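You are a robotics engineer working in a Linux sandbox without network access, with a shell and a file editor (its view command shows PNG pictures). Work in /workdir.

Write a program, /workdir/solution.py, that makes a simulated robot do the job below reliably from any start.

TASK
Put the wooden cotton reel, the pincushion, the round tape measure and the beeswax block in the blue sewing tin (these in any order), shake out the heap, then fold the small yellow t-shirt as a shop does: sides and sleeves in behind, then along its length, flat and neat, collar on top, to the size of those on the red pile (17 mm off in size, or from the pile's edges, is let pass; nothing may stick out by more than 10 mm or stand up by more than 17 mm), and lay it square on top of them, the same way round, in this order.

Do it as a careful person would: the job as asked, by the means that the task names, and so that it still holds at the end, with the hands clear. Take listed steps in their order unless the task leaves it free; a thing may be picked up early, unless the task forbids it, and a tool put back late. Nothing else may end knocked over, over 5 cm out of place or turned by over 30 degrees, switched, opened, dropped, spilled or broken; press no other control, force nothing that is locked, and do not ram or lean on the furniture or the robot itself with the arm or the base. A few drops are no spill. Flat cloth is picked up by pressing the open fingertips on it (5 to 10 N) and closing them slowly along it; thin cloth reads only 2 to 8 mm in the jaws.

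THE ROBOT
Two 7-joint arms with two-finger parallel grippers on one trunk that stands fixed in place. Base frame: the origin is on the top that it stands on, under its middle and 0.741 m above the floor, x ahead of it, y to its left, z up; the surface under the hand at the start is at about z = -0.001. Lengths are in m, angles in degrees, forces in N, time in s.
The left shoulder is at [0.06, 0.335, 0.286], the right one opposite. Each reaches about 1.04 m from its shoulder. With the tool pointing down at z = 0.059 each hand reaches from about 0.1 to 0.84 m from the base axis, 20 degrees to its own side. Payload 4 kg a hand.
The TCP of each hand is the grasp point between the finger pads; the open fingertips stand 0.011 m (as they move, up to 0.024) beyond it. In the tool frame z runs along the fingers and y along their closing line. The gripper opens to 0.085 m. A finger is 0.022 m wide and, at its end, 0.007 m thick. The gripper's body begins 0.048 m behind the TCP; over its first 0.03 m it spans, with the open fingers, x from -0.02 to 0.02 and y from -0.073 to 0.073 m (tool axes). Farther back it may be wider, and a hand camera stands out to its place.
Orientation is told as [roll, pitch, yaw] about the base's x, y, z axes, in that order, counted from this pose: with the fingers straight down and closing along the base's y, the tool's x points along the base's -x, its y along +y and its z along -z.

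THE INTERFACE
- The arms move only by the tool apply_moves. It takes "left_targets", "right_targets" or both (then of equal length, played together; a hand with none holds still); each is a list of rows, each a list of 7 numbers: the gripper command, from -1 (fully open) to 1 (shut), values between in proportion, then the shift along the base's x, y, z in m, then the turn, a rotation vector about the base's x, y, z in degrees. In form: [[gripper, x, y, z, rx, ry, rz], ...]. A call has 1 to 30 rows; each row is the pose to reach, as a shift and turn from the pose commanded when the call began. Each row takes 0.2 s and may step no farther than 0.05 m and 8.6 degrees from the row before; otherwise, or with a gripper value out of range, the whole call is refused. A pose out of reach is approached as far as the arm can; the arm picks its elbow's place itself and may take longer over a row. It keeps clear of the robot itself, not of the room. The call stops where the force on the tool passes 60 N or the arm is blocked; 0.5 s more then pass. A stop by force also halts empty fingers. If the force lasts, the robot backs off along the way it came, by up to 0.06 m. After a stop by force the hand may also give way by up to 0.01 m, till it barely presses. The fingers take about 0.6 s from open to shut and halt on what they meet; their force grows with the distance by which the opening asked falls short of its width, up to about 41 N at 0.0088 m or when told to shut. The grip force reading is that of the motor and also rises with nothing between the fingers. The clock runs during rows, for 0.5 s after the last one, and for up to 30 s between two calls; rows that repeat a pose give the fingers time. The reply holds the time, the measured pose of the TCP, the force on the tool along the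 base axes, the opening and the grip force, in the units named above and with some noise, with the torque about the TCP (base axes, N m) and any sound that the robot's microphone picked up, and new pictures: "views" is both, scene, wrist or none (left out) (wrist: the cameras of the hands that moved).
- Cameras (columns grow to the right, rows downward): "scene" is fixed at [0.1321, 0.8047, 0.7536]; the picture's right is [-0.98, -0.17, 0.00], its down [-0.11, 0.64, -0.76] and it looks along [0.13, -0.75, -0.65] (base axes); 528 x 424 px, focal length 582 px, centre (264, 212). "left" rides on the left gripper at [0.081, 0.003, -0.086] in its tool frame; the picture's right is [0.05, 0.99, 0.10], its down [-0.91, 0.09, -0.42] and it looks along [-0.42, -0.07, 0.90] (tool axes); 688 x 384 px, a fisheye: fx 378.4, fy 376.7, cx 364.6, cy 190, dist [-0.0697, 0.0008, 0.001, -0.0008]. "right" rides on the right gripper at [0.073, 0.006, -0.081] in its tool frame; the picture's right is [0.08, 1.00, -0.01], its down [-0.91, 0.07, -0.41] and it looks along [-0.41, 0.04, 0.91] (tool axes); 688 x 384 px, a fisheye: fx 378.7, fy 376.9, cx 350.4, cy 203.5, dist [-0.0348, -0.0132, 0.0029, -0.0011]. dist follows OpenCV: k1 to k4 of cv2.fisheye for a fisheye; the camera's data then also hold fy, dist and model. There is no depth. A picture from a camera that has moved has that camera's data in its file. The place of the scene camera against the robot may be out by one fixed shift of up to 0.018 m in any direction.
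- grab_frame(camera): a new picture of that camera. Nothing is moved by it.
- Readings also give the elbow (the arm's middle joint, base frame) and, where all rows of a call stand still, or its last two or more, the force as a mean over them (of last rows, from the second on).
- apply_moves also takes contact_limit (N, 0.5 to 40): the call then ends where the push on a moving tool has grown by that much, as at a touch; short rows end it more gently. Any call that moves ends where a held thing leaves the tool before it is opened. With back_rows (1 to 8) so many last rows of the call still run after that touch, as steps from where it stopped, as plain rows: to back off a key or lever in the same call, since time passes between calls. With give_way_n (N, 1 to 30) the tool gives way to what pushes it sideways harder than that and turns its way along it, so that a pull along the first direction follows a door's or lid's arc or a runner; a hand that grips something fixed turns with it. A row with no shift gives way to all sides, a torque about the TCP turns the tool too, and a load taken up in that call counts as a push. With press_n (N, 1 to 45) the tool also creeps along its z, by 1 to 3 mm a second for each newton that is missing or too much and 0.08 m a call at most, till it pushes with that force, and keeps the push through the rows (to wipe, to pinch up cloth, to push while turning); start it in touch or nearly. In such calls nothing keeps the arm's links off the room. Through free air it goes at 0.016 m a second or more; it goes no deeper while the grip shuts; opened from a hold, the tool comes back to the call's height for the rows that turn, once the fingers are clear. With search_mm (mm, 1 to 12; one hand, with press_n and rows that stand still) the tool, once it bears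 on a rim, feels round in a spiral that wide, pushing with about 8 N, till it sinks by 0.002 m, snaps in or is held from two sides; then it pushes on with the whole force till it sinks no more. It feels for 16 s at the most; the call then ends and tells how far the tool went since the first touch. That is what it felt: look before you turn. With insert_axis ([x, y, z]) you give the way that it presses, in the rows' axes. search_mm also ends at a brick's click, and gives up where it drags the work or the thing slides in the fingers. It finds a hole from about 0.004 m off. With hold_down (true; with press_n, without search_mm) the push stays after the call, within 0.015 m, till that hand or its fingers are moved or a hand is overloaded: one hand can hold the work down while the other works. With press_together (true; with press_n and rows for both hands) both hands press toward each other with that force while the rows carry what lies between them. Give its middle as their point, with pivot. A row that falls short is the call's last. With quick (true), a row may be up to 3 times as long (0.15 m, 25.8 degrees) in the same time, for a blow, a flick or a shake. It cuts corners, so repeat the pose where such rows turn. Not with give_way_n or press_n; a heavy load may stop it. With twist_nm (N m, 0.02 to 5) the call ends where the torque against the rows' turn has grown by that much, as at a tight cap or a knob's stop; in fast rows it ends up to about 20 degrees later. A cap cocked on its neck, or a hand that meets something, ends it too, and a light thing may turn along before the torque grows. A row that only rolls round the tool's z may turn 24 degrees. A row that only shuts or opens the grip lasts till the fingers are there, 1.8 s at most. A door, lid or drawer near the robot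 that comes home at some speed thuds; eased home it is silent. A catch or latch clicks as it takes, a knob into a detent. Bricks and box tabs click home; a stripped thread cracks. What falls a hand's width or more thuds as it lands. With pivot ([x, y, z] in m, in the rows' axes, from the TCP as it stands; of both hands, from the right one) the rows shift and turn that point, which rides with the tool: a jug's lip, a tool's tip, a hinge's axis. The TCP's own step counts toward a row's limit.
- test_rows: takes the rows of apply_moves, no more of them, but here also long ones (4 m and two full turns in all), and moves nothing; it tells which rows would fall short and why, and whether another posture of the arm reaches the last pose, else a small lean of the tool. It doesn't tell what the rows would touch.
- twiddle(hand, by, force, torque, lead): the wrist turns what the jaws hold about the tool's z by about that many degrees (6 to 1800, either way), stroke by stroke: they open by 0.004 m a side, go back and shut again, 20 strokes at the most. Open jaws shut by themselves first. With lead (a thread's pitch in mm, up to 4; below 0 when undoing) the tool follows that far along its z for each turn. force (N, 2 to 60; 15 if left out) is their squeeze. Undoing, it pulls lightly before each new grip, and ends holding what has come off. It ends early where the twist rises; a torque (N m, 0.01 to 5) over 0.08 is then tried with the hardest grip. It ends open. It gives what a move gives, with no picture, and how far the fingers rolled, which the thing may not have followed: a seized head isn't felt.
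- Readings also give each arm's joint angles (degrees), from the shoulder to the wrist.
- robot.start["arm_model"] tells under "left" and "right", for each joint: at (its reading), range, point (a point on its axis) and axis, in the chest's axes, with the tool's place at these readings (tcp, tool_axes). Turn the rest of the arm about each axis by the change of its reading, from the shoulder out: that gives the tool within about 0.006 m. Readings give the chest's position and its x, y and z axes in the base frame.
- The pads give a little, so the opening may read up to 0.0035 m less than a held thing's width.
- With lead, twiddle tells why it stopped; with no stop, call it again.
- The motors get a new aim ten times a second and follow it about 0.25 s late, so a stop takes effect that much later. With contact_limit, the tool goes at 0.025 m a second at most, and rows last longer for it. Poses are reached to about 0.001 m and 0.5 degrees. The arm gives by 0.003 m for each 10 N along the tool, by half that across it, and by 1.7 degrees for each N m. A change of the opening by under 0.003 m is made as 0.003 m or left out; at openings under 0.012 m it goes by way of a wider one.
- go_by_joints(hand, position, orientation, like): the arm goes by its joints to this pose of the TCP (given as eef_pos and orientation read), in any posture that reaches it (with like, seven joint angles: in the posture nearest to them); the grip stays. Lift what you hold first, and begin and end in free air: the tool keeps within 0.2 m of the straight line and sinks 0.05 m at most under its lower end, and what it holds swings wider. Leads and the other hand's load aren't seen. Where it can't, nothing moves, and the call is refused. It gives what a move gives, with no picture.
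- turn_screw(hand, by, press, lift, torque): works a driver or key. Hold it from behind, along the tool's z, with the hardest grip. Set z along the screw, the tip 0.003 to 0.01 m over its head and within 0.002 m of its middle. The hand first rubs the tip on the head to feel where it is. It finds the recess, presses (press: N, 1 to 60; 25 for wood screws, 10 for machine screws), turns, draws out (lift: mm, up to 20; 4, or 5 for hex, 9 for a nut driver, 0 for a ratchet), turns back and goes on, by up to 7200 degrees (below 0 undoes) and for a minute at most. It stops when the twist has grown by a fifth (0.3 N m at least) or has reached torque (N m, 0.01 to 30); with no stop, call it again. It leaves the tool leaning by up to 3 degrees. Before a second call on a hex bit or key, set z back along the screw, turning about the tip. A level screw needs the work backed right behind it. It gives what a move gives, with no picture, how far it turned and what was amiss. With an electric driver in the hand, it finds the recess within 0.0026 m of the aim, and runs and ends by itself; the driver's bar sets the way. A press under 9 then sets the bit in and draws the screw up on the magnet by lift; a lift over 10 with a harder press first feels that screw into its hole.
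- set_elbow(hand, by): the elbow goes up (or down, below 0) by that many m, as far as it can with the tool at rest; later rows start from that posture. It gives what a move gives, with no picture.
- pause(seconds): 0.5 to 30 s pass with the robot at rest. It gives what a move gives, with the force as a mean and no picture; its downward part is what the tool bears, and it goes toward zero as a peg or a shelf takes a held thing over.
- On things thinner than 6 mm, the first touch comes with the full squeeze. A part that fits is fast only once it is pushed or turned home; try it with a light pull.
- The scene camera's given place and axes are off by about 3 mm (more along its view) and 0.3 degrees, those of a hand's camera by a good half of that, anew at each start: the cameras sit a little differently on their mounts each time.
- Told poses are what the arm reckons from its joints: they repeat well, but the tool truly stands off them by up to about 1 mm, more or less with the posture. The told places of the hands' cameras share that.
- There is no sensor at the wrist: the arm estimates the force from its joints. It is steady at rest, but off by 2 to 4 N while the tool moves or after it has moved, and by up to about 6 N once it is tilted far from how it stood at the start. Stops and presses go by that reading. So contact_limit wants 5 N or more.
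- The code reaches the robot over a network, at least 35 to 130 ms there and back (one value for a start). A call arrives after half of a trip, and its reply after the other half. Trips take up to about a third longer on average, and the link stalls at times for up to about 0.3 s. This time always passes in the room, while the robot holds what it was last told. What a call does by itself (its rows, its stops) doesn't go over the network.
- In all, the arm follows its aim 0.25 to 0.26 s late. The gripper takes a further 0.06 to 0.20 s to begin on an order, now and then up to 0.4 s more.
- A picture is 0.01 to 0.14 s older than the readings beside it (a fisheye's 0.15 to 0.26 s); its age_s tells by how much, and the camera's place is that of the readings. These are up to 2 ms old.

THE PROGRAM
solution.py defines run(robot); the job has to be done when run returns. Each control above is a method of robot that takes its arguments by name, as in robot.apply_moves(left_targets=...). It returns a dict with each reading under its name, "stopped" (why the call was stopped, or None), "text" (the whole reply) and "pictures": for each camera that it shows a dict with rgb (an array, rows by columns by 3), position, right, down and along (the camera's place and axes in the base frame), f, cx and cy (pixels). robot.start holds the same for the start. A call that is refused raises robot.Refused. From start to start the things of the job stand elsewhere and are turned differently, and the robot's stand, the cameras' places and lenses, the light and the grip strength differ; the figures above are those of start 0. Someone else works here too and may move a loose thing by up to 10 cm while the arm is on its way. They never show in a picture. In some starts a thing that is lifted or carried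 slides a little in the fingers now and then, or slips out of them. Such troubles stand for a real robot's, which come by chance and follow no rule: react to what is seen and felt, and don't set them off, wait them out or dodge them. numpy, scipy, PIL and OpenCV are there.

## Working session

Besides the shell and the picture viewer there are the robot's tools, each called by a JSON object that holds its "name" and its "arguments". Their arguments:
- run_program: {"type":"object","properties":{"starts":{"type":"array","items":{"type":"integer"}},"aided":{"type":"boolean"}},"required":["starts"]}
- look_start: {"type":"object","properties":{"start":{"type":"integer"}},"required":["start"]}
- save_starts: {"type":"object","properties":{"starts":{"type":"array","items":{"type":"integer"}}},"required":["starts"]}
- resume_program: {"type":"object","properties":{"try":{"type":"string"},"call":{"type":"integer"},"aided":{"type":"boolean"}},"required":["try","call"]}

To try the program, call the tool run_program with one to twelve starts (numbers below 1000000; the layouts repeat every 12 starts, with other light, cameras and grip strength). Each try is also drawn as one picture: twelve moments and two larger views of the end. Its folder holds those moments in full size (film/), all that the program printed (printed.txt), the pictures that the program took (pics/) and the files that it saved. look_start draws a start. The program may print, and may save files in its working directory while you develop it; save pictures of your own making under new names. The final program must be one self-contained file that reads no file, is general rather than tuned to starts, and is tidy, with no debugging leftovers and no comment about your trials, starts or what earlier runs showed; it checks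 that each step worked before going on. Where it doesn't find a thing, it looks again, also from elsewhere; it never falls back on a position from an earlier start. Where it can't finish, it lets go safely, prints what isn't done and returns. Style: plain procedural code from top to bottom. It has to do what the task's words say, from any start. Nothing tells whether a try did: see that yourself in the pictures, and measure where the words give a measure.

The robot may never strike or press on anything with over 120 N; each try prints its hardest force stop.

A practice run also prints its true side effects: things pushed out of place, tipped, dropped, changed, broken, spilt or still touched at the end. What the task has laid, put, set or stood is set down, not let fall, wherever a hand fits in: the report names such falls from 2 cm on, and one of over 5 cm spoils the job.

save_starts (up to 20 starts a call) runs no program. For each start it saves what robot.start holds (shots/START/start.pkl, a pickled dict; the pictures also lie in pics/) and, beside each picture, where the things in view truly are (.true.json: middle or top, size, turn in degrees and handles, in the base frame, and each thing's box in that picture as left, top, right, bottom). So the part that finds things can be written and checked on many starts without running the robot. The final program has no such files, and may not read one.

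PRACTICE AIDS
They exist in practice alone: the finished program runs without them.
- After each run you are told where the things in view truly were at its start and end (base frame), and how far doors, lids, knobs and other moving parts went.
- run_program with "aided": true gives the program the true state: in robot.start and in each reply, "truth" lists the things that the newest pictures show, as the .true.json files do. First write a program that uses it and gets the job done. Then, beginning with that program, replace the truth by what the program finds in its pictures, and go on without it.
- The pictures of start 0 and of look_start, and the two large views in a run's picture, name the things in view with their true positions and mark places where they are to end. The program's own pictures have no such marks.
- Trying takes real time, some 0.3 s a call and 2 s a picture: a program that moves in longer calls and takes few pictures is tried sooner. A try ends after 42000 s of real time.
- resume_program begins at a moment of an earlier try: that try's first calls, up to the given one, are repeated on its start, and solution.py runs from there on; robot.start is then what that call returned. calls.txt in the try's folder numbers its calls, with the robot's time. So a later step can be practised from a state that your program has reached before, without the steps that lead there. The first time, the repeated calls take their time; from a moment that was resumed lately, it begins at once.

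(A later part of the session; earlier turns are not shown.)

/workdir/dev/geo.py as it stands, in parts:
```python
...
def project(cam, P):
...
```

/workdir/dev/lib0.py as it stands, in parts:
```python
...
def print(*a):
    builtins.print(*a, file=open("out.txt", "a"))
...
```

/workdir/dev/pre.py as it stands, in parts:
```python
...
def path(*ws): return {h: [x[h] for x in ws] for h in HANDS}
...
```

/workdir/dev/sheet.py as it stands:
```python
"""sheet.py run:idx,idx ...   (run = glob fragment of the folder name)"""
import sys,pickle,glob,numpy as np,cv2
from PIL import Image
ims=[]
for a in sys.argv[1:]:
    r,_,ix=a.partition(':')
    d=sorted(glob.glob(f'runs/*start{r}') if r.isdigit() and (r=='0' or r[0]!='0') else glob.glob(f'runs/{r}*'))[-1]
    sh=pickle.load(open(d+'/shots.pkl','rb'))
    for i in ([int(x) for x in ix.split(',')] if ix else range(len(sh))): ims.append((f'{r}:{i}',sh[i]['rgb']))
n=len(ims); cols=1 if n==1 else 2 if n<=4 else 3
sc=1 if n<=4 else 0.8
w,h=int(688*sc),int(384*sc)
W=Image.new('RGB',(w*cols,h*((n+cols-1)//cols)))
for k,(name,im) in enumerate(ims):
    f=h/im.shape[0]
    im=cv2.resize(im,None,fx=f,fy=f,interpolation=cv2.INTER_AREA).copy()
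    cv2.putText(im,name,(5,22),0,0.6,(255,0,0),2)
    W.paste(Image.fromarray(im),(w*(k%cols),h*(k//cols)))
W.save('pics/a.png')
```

View /workdir/pics/a.png

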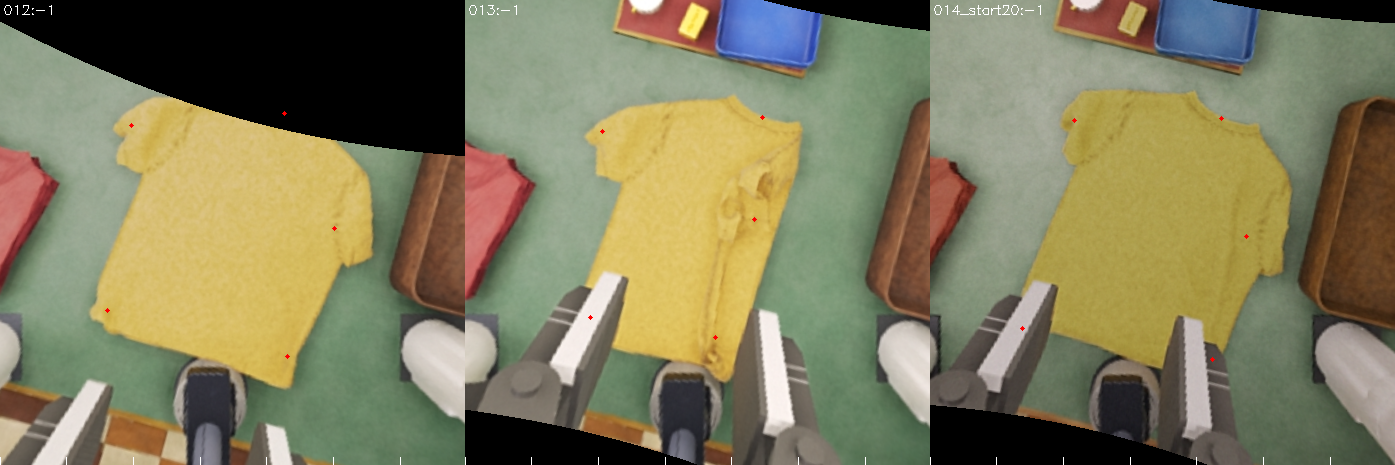

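View /workdir/start0/pics/000_scene.png

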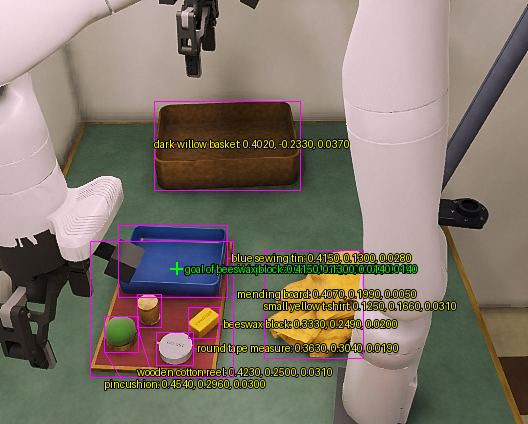

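```bash
cd /workdir; python3 - <<'E'
import pickle,glob
for d in sorted(glob.glob('runs/0*')):
    try: sh=pickle.load(open(d+'/shots.pkl','rb'))
    except Exception as e: print(d,'-'); continue
    print(d,[(i,s['cam'][0],round(float(s['position'][2]),2)) for i,s in enumerate(sh) if s['cam']!='scene'])
E
python3 dev/sheet.py 013:0,1,2 012:0
```

```text
runs/002_start1 -Traceback (most recent call last):
  File "<stdin>", line 5, in <module>
KeyError: 'cam'
```

View /workdir/pics/a.png

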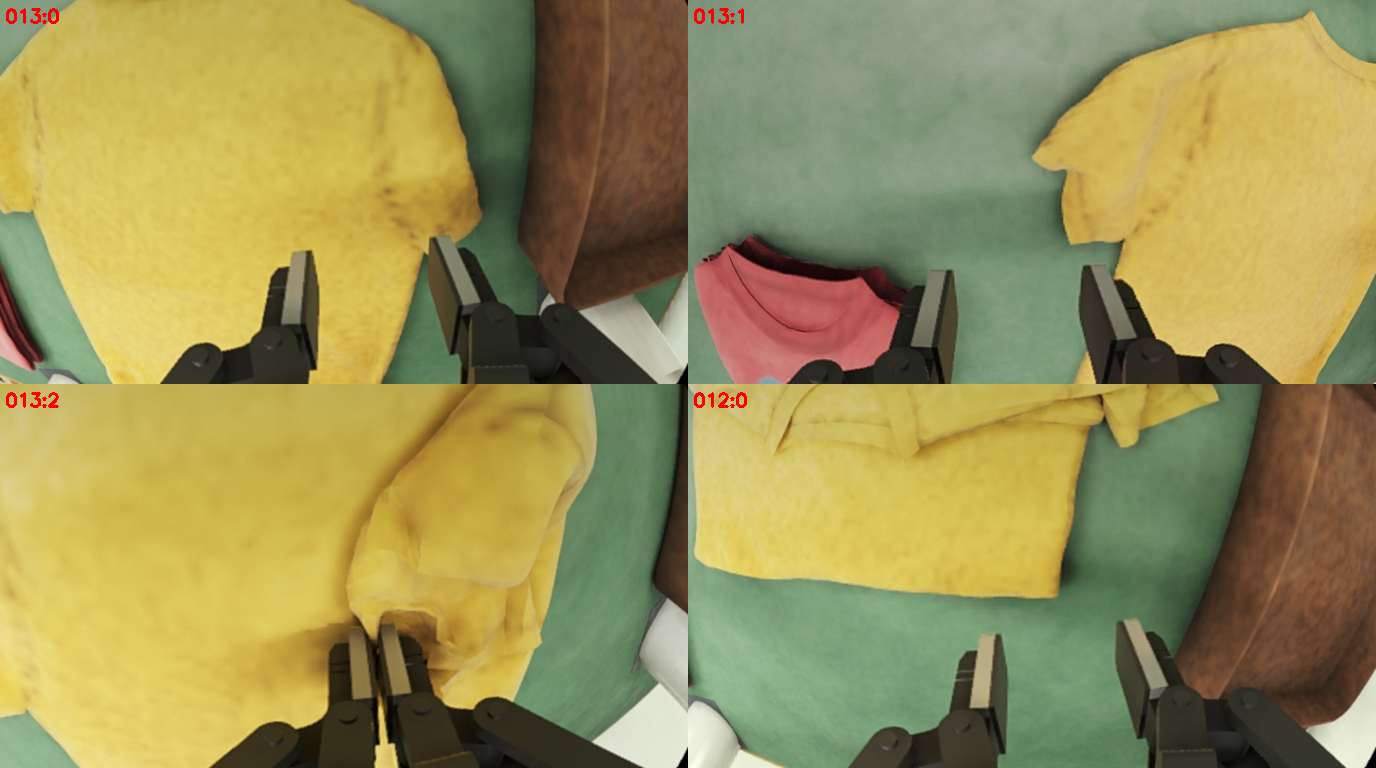

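```bash
cd /workdir; python3 - <<'E'
import pickle,glob,sys,json
sys.path.insert(0,'dev')
from geo import *
from PIL import Image
out=[]
for d in sorted(glob.glob('runs/0*')):
    try: sh=pickle.load(open(d+'/shots.pkl','rb'))
    except Exception as e: continue
    for i,s in enumerate(sh):
        t=[x for x in (s.get('truth') or []) if 'yellow' in x['name']]
        if s.get('model')=='fisheye' and t and abs(t[0]['lies_open']-0.21)<0.015 and t[0]['top_z']>0.09 and t[0]['top_z']<0.12:
            print(d,i,round(float(np.linalg.norm(s['position']-np.array(t[0]['centre']))),2),project(s,t[0]['centre']).round())
E
```

```text
runs/005_start8 0 0.36 [349. 110.]
runs/005_start8 1 0.57 [ 87. 201.]
runs/005_start8 2 0.16 [315. 273.]
runs/006_start11 0 0.58 [ 329. -153.]
runs/006_start11 1 0.56 [204. -56.]
runs/006_start11 3 0.65 [515. 216.]
runs/006_start11 4 0.62 [275. 276.]
runs/006_start11 5 0.67 [241. 288.]
runs/006_start11 6 0.6 [504. 192.]
runs/006_start11 7 0.6 [113. -25.]
runs/006_start2 0 0.5 [ 336. -120.]
runs/006_start2 1 0.56 [ 398. -172.]
runs/006_start2 3 0.5 [ 336. -121.]
runs/006_start2 4 0.56 [ 359. -175.]
runs/006_start2 5 0.51 [202. -54.]
runs/006_start2 6 0.58 [576. -70.]
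runs/006_start2 7 0.51 [217. -71.]
runs/006_start7 0 0.58 [ 252. -161.]
runs/006_start7 1 0.53 [250.   3.]
runs/006_start7 3 0.64 [578. 150.]
runs/006_start7 4 0.57 [346. 225.]
runs/006_start7 5 0.67 [285. 290.]
runs/006_start7 6 0.55 [504. 118.]
runs/006_start7 7 0.61 [92. 27.]
runs/006_start9 0 0.51 [ 425. -118.]
runs/006_start9 1 0.61 [ 436. -148.]
runs/006_start9 3 0.51 [ 425. -118.]
runs/006_start9 4 0.61 [ 396. -157.]
runs/006_start9 5 0.51 [ 366. -134.]
runs/006_start9 6 0.61 [ 492. -131.]
runs/006_start9 7 0.51 [ 287. -124.]
runs/008_start44 0 0.4 [486.  72.]
runs/008_start44 1 0.45 [408. 177.]
runs/010_start8 0 0.88 [8.75077850e+07 3.31241214e+08]
runs/010_start8 1 1.0 [1.52154895e+08 3.00717146e+08]
runs/010_start8 2 0.92 [1.33210018e+08 2.12060156e+08]
```

```bash
cd /workdir; python3 dev/top.py 0.18 0.0007 0.005 005:0 008_start44:0,1
```

```text
(no output)
```

View /workdir/pics/a.png

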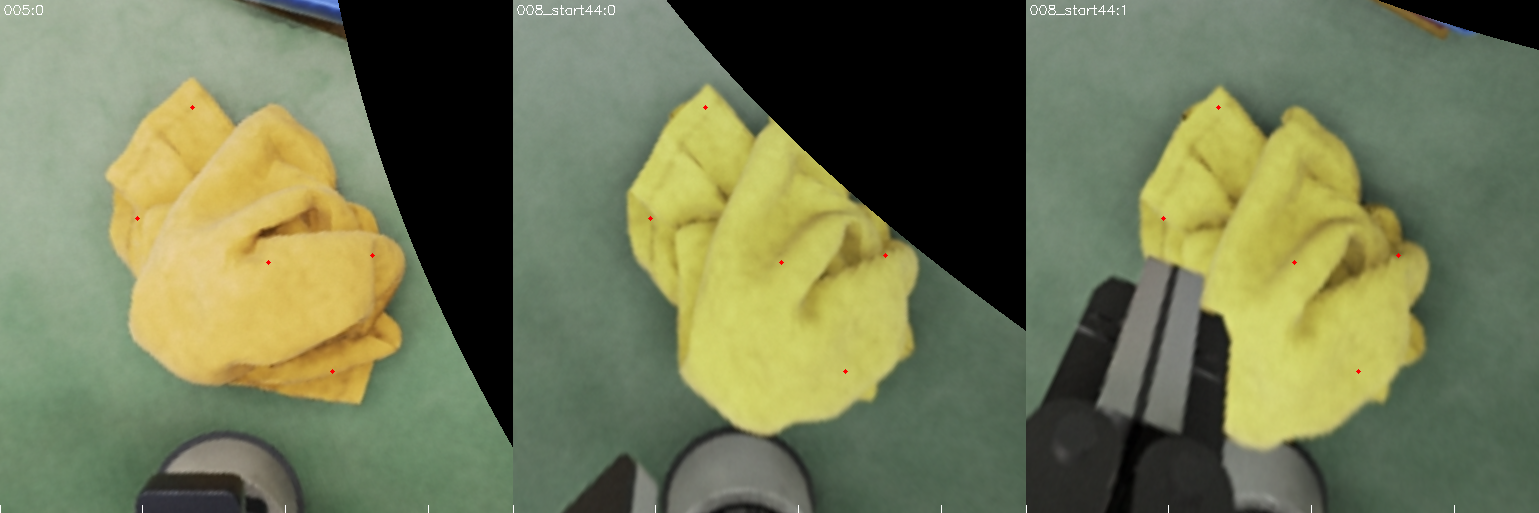

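```bash
cd /workdir; for d in 005_start8 008_start8 008_start20 008_start32 008_start44 009_start8 010_start8; do echo == $d; cat runs/$d/out.txt runs/$d/printed.txt 2>/dev/null | grep -E "own" | sed 's/, /,/g; s/\b0\././g' | cut -c1-200 | awk '!s[substr($0,index($0,"own"))]++' | head -9; done
```

```text
== 005_start8
[4] snap#1 right real .7 [{'centre': [.178,-.023,.032],'top_z': .111,'own_corners': [[.179,-.104,.001],[.174,-.031,.001],[.283,.022,.001],[.098,-.076,.001]],'lies_open': .21,'neck': [.205,.061,.006]}]
[7] snap#2 left real 2.0 [{'centre': [.175,-.025,.03],'top_z': .113,'own_corners': [[.178,-.105,.001],[.174,-.031,.001],[.283,.022,.001],[.098,-.076,.001]],'lies_open': .21,'neck': [.205,.062,.006]}]
[12] snap#5 right real 1.7 [{'centre': [.418,.136,.514],'top_z': .645,'own_corners': [[.493,.124,.483],[.445,.117,.508],[.337,.165,.345],[.494,.101,.425]],'lies_open': .12,'neck': [.441,.158,.408]}]
== 008_start8
[6] snap#0 left real 1.6 [{'centre': [.218,.015,.026],'top_z': .093,'own_corners': [[.186,-.104,.002],[.205,-.02,.001],[.329,.141,.078],[.098,-.074,.001]],'lies_open': .3,'neck': [.208,.091,.003]}]
[10] snap#1 scene real 1.3 [{'centre': [.443,-.01,.45],'top_z': .579,'own_corners': [[.445,-.156,.25],[.453,.142,.262],[.429,.199,.563],[.437,-.2,.562]],'lies_open': .19,'neck': [.393,.0,.471]}]
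[15] snap#4 scene real 1.3 [{'centre': [.438,-.005,.486],'top_z': .58,'own_corners': [[.427,-.145,.292],[.453,.14,.298],[.428,.248,.562],[.437,-.243,.565]],'lies_open': .17,'neck': [.418,-.006,.506]}]
== 008_start20
[8] snap#1 right real 1.4 [{'centre': [.422,.167,.521],'top_z': .805,'own_corners': [[.389,.134,.299],[.468,.166,.455],[.416,.173,.788],[.457,.153,.327]],'lies_open': .1,'neck': [.371,.113,.566]}]
[12] snap#3 right real 1.5 [{'centre': [.422,.168,.522],'top_z': .805,'own_corners': [[.392,.136,.3],[.468,.17,.455],[.416,.173,.788],[.458,.157,.327]],'lies_open': .1,'neck': [.375,.111,.565]}]
[16] snap#6 scene real 1.2 [{'centre': [.429,.036,.415],'top_z': .568,'own_corners': [[.422,-.176,.534],[.457,-.009,.326],[.433,.238,.553],[.421,-.078,.221]],'lies_open': .22,'neck': [.454,.156,.329]}
== 008_start32
[10] snap#2 left real .8 [{'centre': [.458,.222,.011],'top_z': .045,'own_corners': [[.278,.119,-.002],[.423,.169,.004],[.669,.368,.007],[.374,.146,-.003]],'lies_open': .44,'neck': [.555,.146,.0]}]
== 008_start44
[3] snap#0 left real .9 [{'centre': [.178,-.023,.031],'top_z': .111,'own_corners': [[.179,-.104,.001],[.174,-.031,.001],[.283,.022,.001],[.098,-.076,.001]],'lies_open': .21,'neck': [.205,.061,.005]}]
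== 009_start8
== 010_start8
[3] snap#0 left real 1.2 [{'centre': [.178,-.023,.032],'top_z': .111,'own_corners': [[.179,-.104,.001],[.174,-.031,.001],[.283,.022,.001],[.098,-.076,.001]],'lies_open': .21,'neck': [.205,.061,.006]}]
```

```bash
cd /workdir; for d in 011_start8 012_start8 014_start20; do echo == $d; cat runs/$d/out.txt | sed 's/ q \[[^]]*\]//g; s/, /,/g; s/\b0\././g' | grep -E "own|gap \.00" | cut -c1-190 | awk '!s[substr($0,index($0,"own"))]++' | head -20; done
```

```text
== 011_start8
[8] apply 28s t 35.1 +4.0 | l [.2852,.0215,.0271] gap .0023 F [-1.9,.9,6.9]
[9] apply 29s t 38.7 +3.6 | l [.33,.1404,.0978] gap .0021 F [.3,.4,1.8] | r [.101,-.075,.2008] gap .0853 F [-.4,1.9,.5]
[11] apply 42s t 44.3 +4.0 | r [.0953,-.0787,.029] gap .0029 F [.3,1.5,6.8]
[12] apply 51s t 50.0 +5.7 | l [.4065,.1977,.4196] gap .0021 F [-.8,.7,-2.9] | r [.3934,-.2264,.4182] gap .0029 F [-1.3,1.7,.4]
[14] snap#1 left  top .417 open .18 own [[.417,-.164,.086],[.434,.133,.099],[.42,.193,.391],[.415,-.22,.398]] neck [.386,-.009,.307]
[15] apply 31s t 53.2 +3.2 | l [.5032,.1734,.0344] gap .0023 F [-1.1,.3,2.7] | r [.3944,-.2667,.0362] gap .0029 F [-.5,4.7,5.2]
[22] snap#4 left  top .037 open .51 own [[.298,-.16,.001],[.318,.122,.002],[.494,.162,.003],[.408,-.259,.004]] neck [.379,-.035,.009]
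== 012_start8
[4] snap#1 left  top .037 open .51 own [[.298,-.16,.001],[.318,.122,.002],[.494,.162,.003],[.408,-.259,.004]] neck [.379,-.035,.009]
[6] apply 105s t 80.7 +8.5 | l [.3189,.1188,.029] gap .0075 F [1.4,-3.8,7.1] | r [.2984,-.1576,.0282] gap .0057 F [-.9,4.4,7.0]
[8] snap#3 left  top .036 open .49 own [[.301,-.16,.001],[.326,.119,.005],[.494,.162,.003],[.408,-.259,.004]] neck [.378,-.036,.009]
[9] apply 34s t 84.3 +3.6 | l [.4463,.077,.4974] gap .0065 F [-.8,1.4,-1.2] | r [.3828,-.1905,.4971] gap .0052 F [-1.6,2.3,-.4]
[10] snap#4 scene  top .5 open .17 own [[.4,-.196,.475],[.466,.073,.481],[.472,.105,.206],[.371,-.205,.27]] neck [.435,-.096,.166]
[11] apply 35s t 88.4 +4.1 | l [.1277,.1525,.0341] gap .0065 F [1.2,-1.5,1.9] | r [.0628,-.1095,.0338] gap .0052 F [-.1,3.6,-.2]
[18] snap#7 left  top .028 open .85 own [[.049,-.115,.001],[.119,.156,.003],[.396,.12,.001],[.241,-.185,.009]] neck [.414,-.11,.002]
== 014_start20
[8] apply 95s t 39.1 +7.4 | l [.285,.0214,.0216] gap .0053 F [-.5,.5,7.9]
[9] apply 37s t 42.2 +3.1 | l [.3299,.1408,.0979] gap .0026 F [1.3,1.3,-.7] | r [.0992,-.075,.1998] gap .0851 F [-.5,-.5,.7]
[11] apply 44s t 47.6 +3.8 | r [.0962,-.0783,.0231] gap .0033 F [.0,-.4,7.4]
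[12] apply 46s t 51.9 +4.3 | l [.409,.2072,.4148] gap .0026 F [-.8,-2.6,-3.4] | r [.3972,-.2175,.4134] gap .0033 F [-1.8,-.4,1.6]
[13] apply 30s t 54.9 +3.0 | l [.506,.1833,.0293] gap .0026 F [-.9,-1.3,.4] | r [.3987,-.2483,.0294] gap .0033 F [-1.4,-.4,2.8]
[19] snap#1 left  top .036 open .5 own [[.3,-.143,-.004],[.312,.139,-.003],[.496,.178,.004],[.411,-.246,.002]] neck [.383,-.021,.005]
[21] apply 95s t 71.9 +7.0 | l [.3134,.1379,.0228] gap .0059 F [-1.1,-2.5,7.0] | r [.3006,-.1416,.0226] gap .0063 F [1.5,.9,7.0]
[22] apply 37s t 75.1 +3.2 | l [.418,.0821,.5136] gap .002 F [.2,.0,-2.3] | r [.3533,-.1827,.5124] gap .0059 F [-.6,.5,1.7]
[24] snap#3 left  top .508 open .19 own [[.367,-.187,.489],[.42,.085,.467],[.441,.092,.206],[.336,-.194,.291]] neck [.429,-.137,.172]
[25] apply 35s t 79.5 +4.4 | l [.4188,.0811,.494] gap .002 F [.1,-2.0,-.7] | r [.355,-.1815,.4951] gap .0059 F [1.0,.2,.8]
[27] snap#5 left  top .49 open .19 own [[.369,-.186,.472],[.421,.084,.448],[.444,.086,.185],[.337,-.199,.267]] neck [.428,-.139,.149]
[28] apply 48s t 84.7 +5.2 | l [.1375,.1506,.0297] gap .002 F [1.1,1.9,2.3] | r [.0728,-.1112,.0296] gap .0059 F [-.4,-.9,-.1]
[33] snap#6 left over top .024 open .84 own [[.054,-.128,-.004],[.1,.157,-.003],[.412,.079,.005],[.238,-.178,.001]] neck [.415,-.142,-.003]
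```

```bash
cd /workdir; cat > dev/maps.py <<'E'
import pickle,numpy as np,cv2
from PIL import Image
L=pickle.load(open('/workdir/dev/layouts.pkl','rb'))
S=340
def canvas(i):
    a,B,u,v,T=L[i]
    im=np.full((int(0.9*S),int(1.5*S),3),255,np.uint8)
    px=lambda p:(int((1.47-(np.array(p[:2])-B)@u)*S),int((0.02+(np.array(p[:2])-B)@v)*S))
    cv2.rectangle(im,(int(.02*S),int(.02*S)),(int(1.47*S),int(.82*S)),(0,120,0),1)
    for k,t in T.items():
        if 'size' in t and 'centre' in t and t['foot_top_z'][0]<0.1 and t['foot_top_z'][0]>-0.1:
            y=np.radians(t['yaw']); e=np.array([np.cos(y),np.sin(y)]); f=np.array([-e[1],e[0]]); c=np.array(t['centre'][:2])
            col=(220,0,0) if 'red' in k else (0,0,255) if 'tin' in k else (120,80,0)
            cv2.polylines(im,[np.array([px(c+e*sx*t['size'][0]/2+f*sy*t['size'][1]/2) for sx,sy in((1,1),(1,-1),(-1,-1),(-1,1))])],True,col,1)
        if 'own_corners' in t:
            cv2.polylines(im,[np.array([px(p) for p in t['corners']])],True,(220,180,0),2)
            for n,p in enumerate(t['own_corners']): cv2.putText(im,str(n),(px(p)[0]-4,px(p)[1]+4),0,0.4,(0,0,0),1)
    for p,r in (((.06,.33),.05),((.06,-.33),.05),((0,0),.055)): cv2.circle(im,px(p),int(r*S),(90,90,90),-1)
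    cv2.line(im,px((.06,0)),px((-.12,0)),(0,0,0),8)
    cv2.putText(im,f'L{i}',(12,28),0,0.6,(0,0,0),2)
    return im,px
def sheet(ims,cols=3):
    while len(ims)%cols: ims.append(ims[0]*0)
    Image.fromarray(np.vstack([np.hstack(ims[k:k+cols]) for k in range(0,len(ims),cols)])).save('/workdir/pics/a.png')
if __name__=='__main__': sheet([canvas(i)[0] for i in range(12)])
E
python3 dev/maps.py
```

```text
(no output)
```

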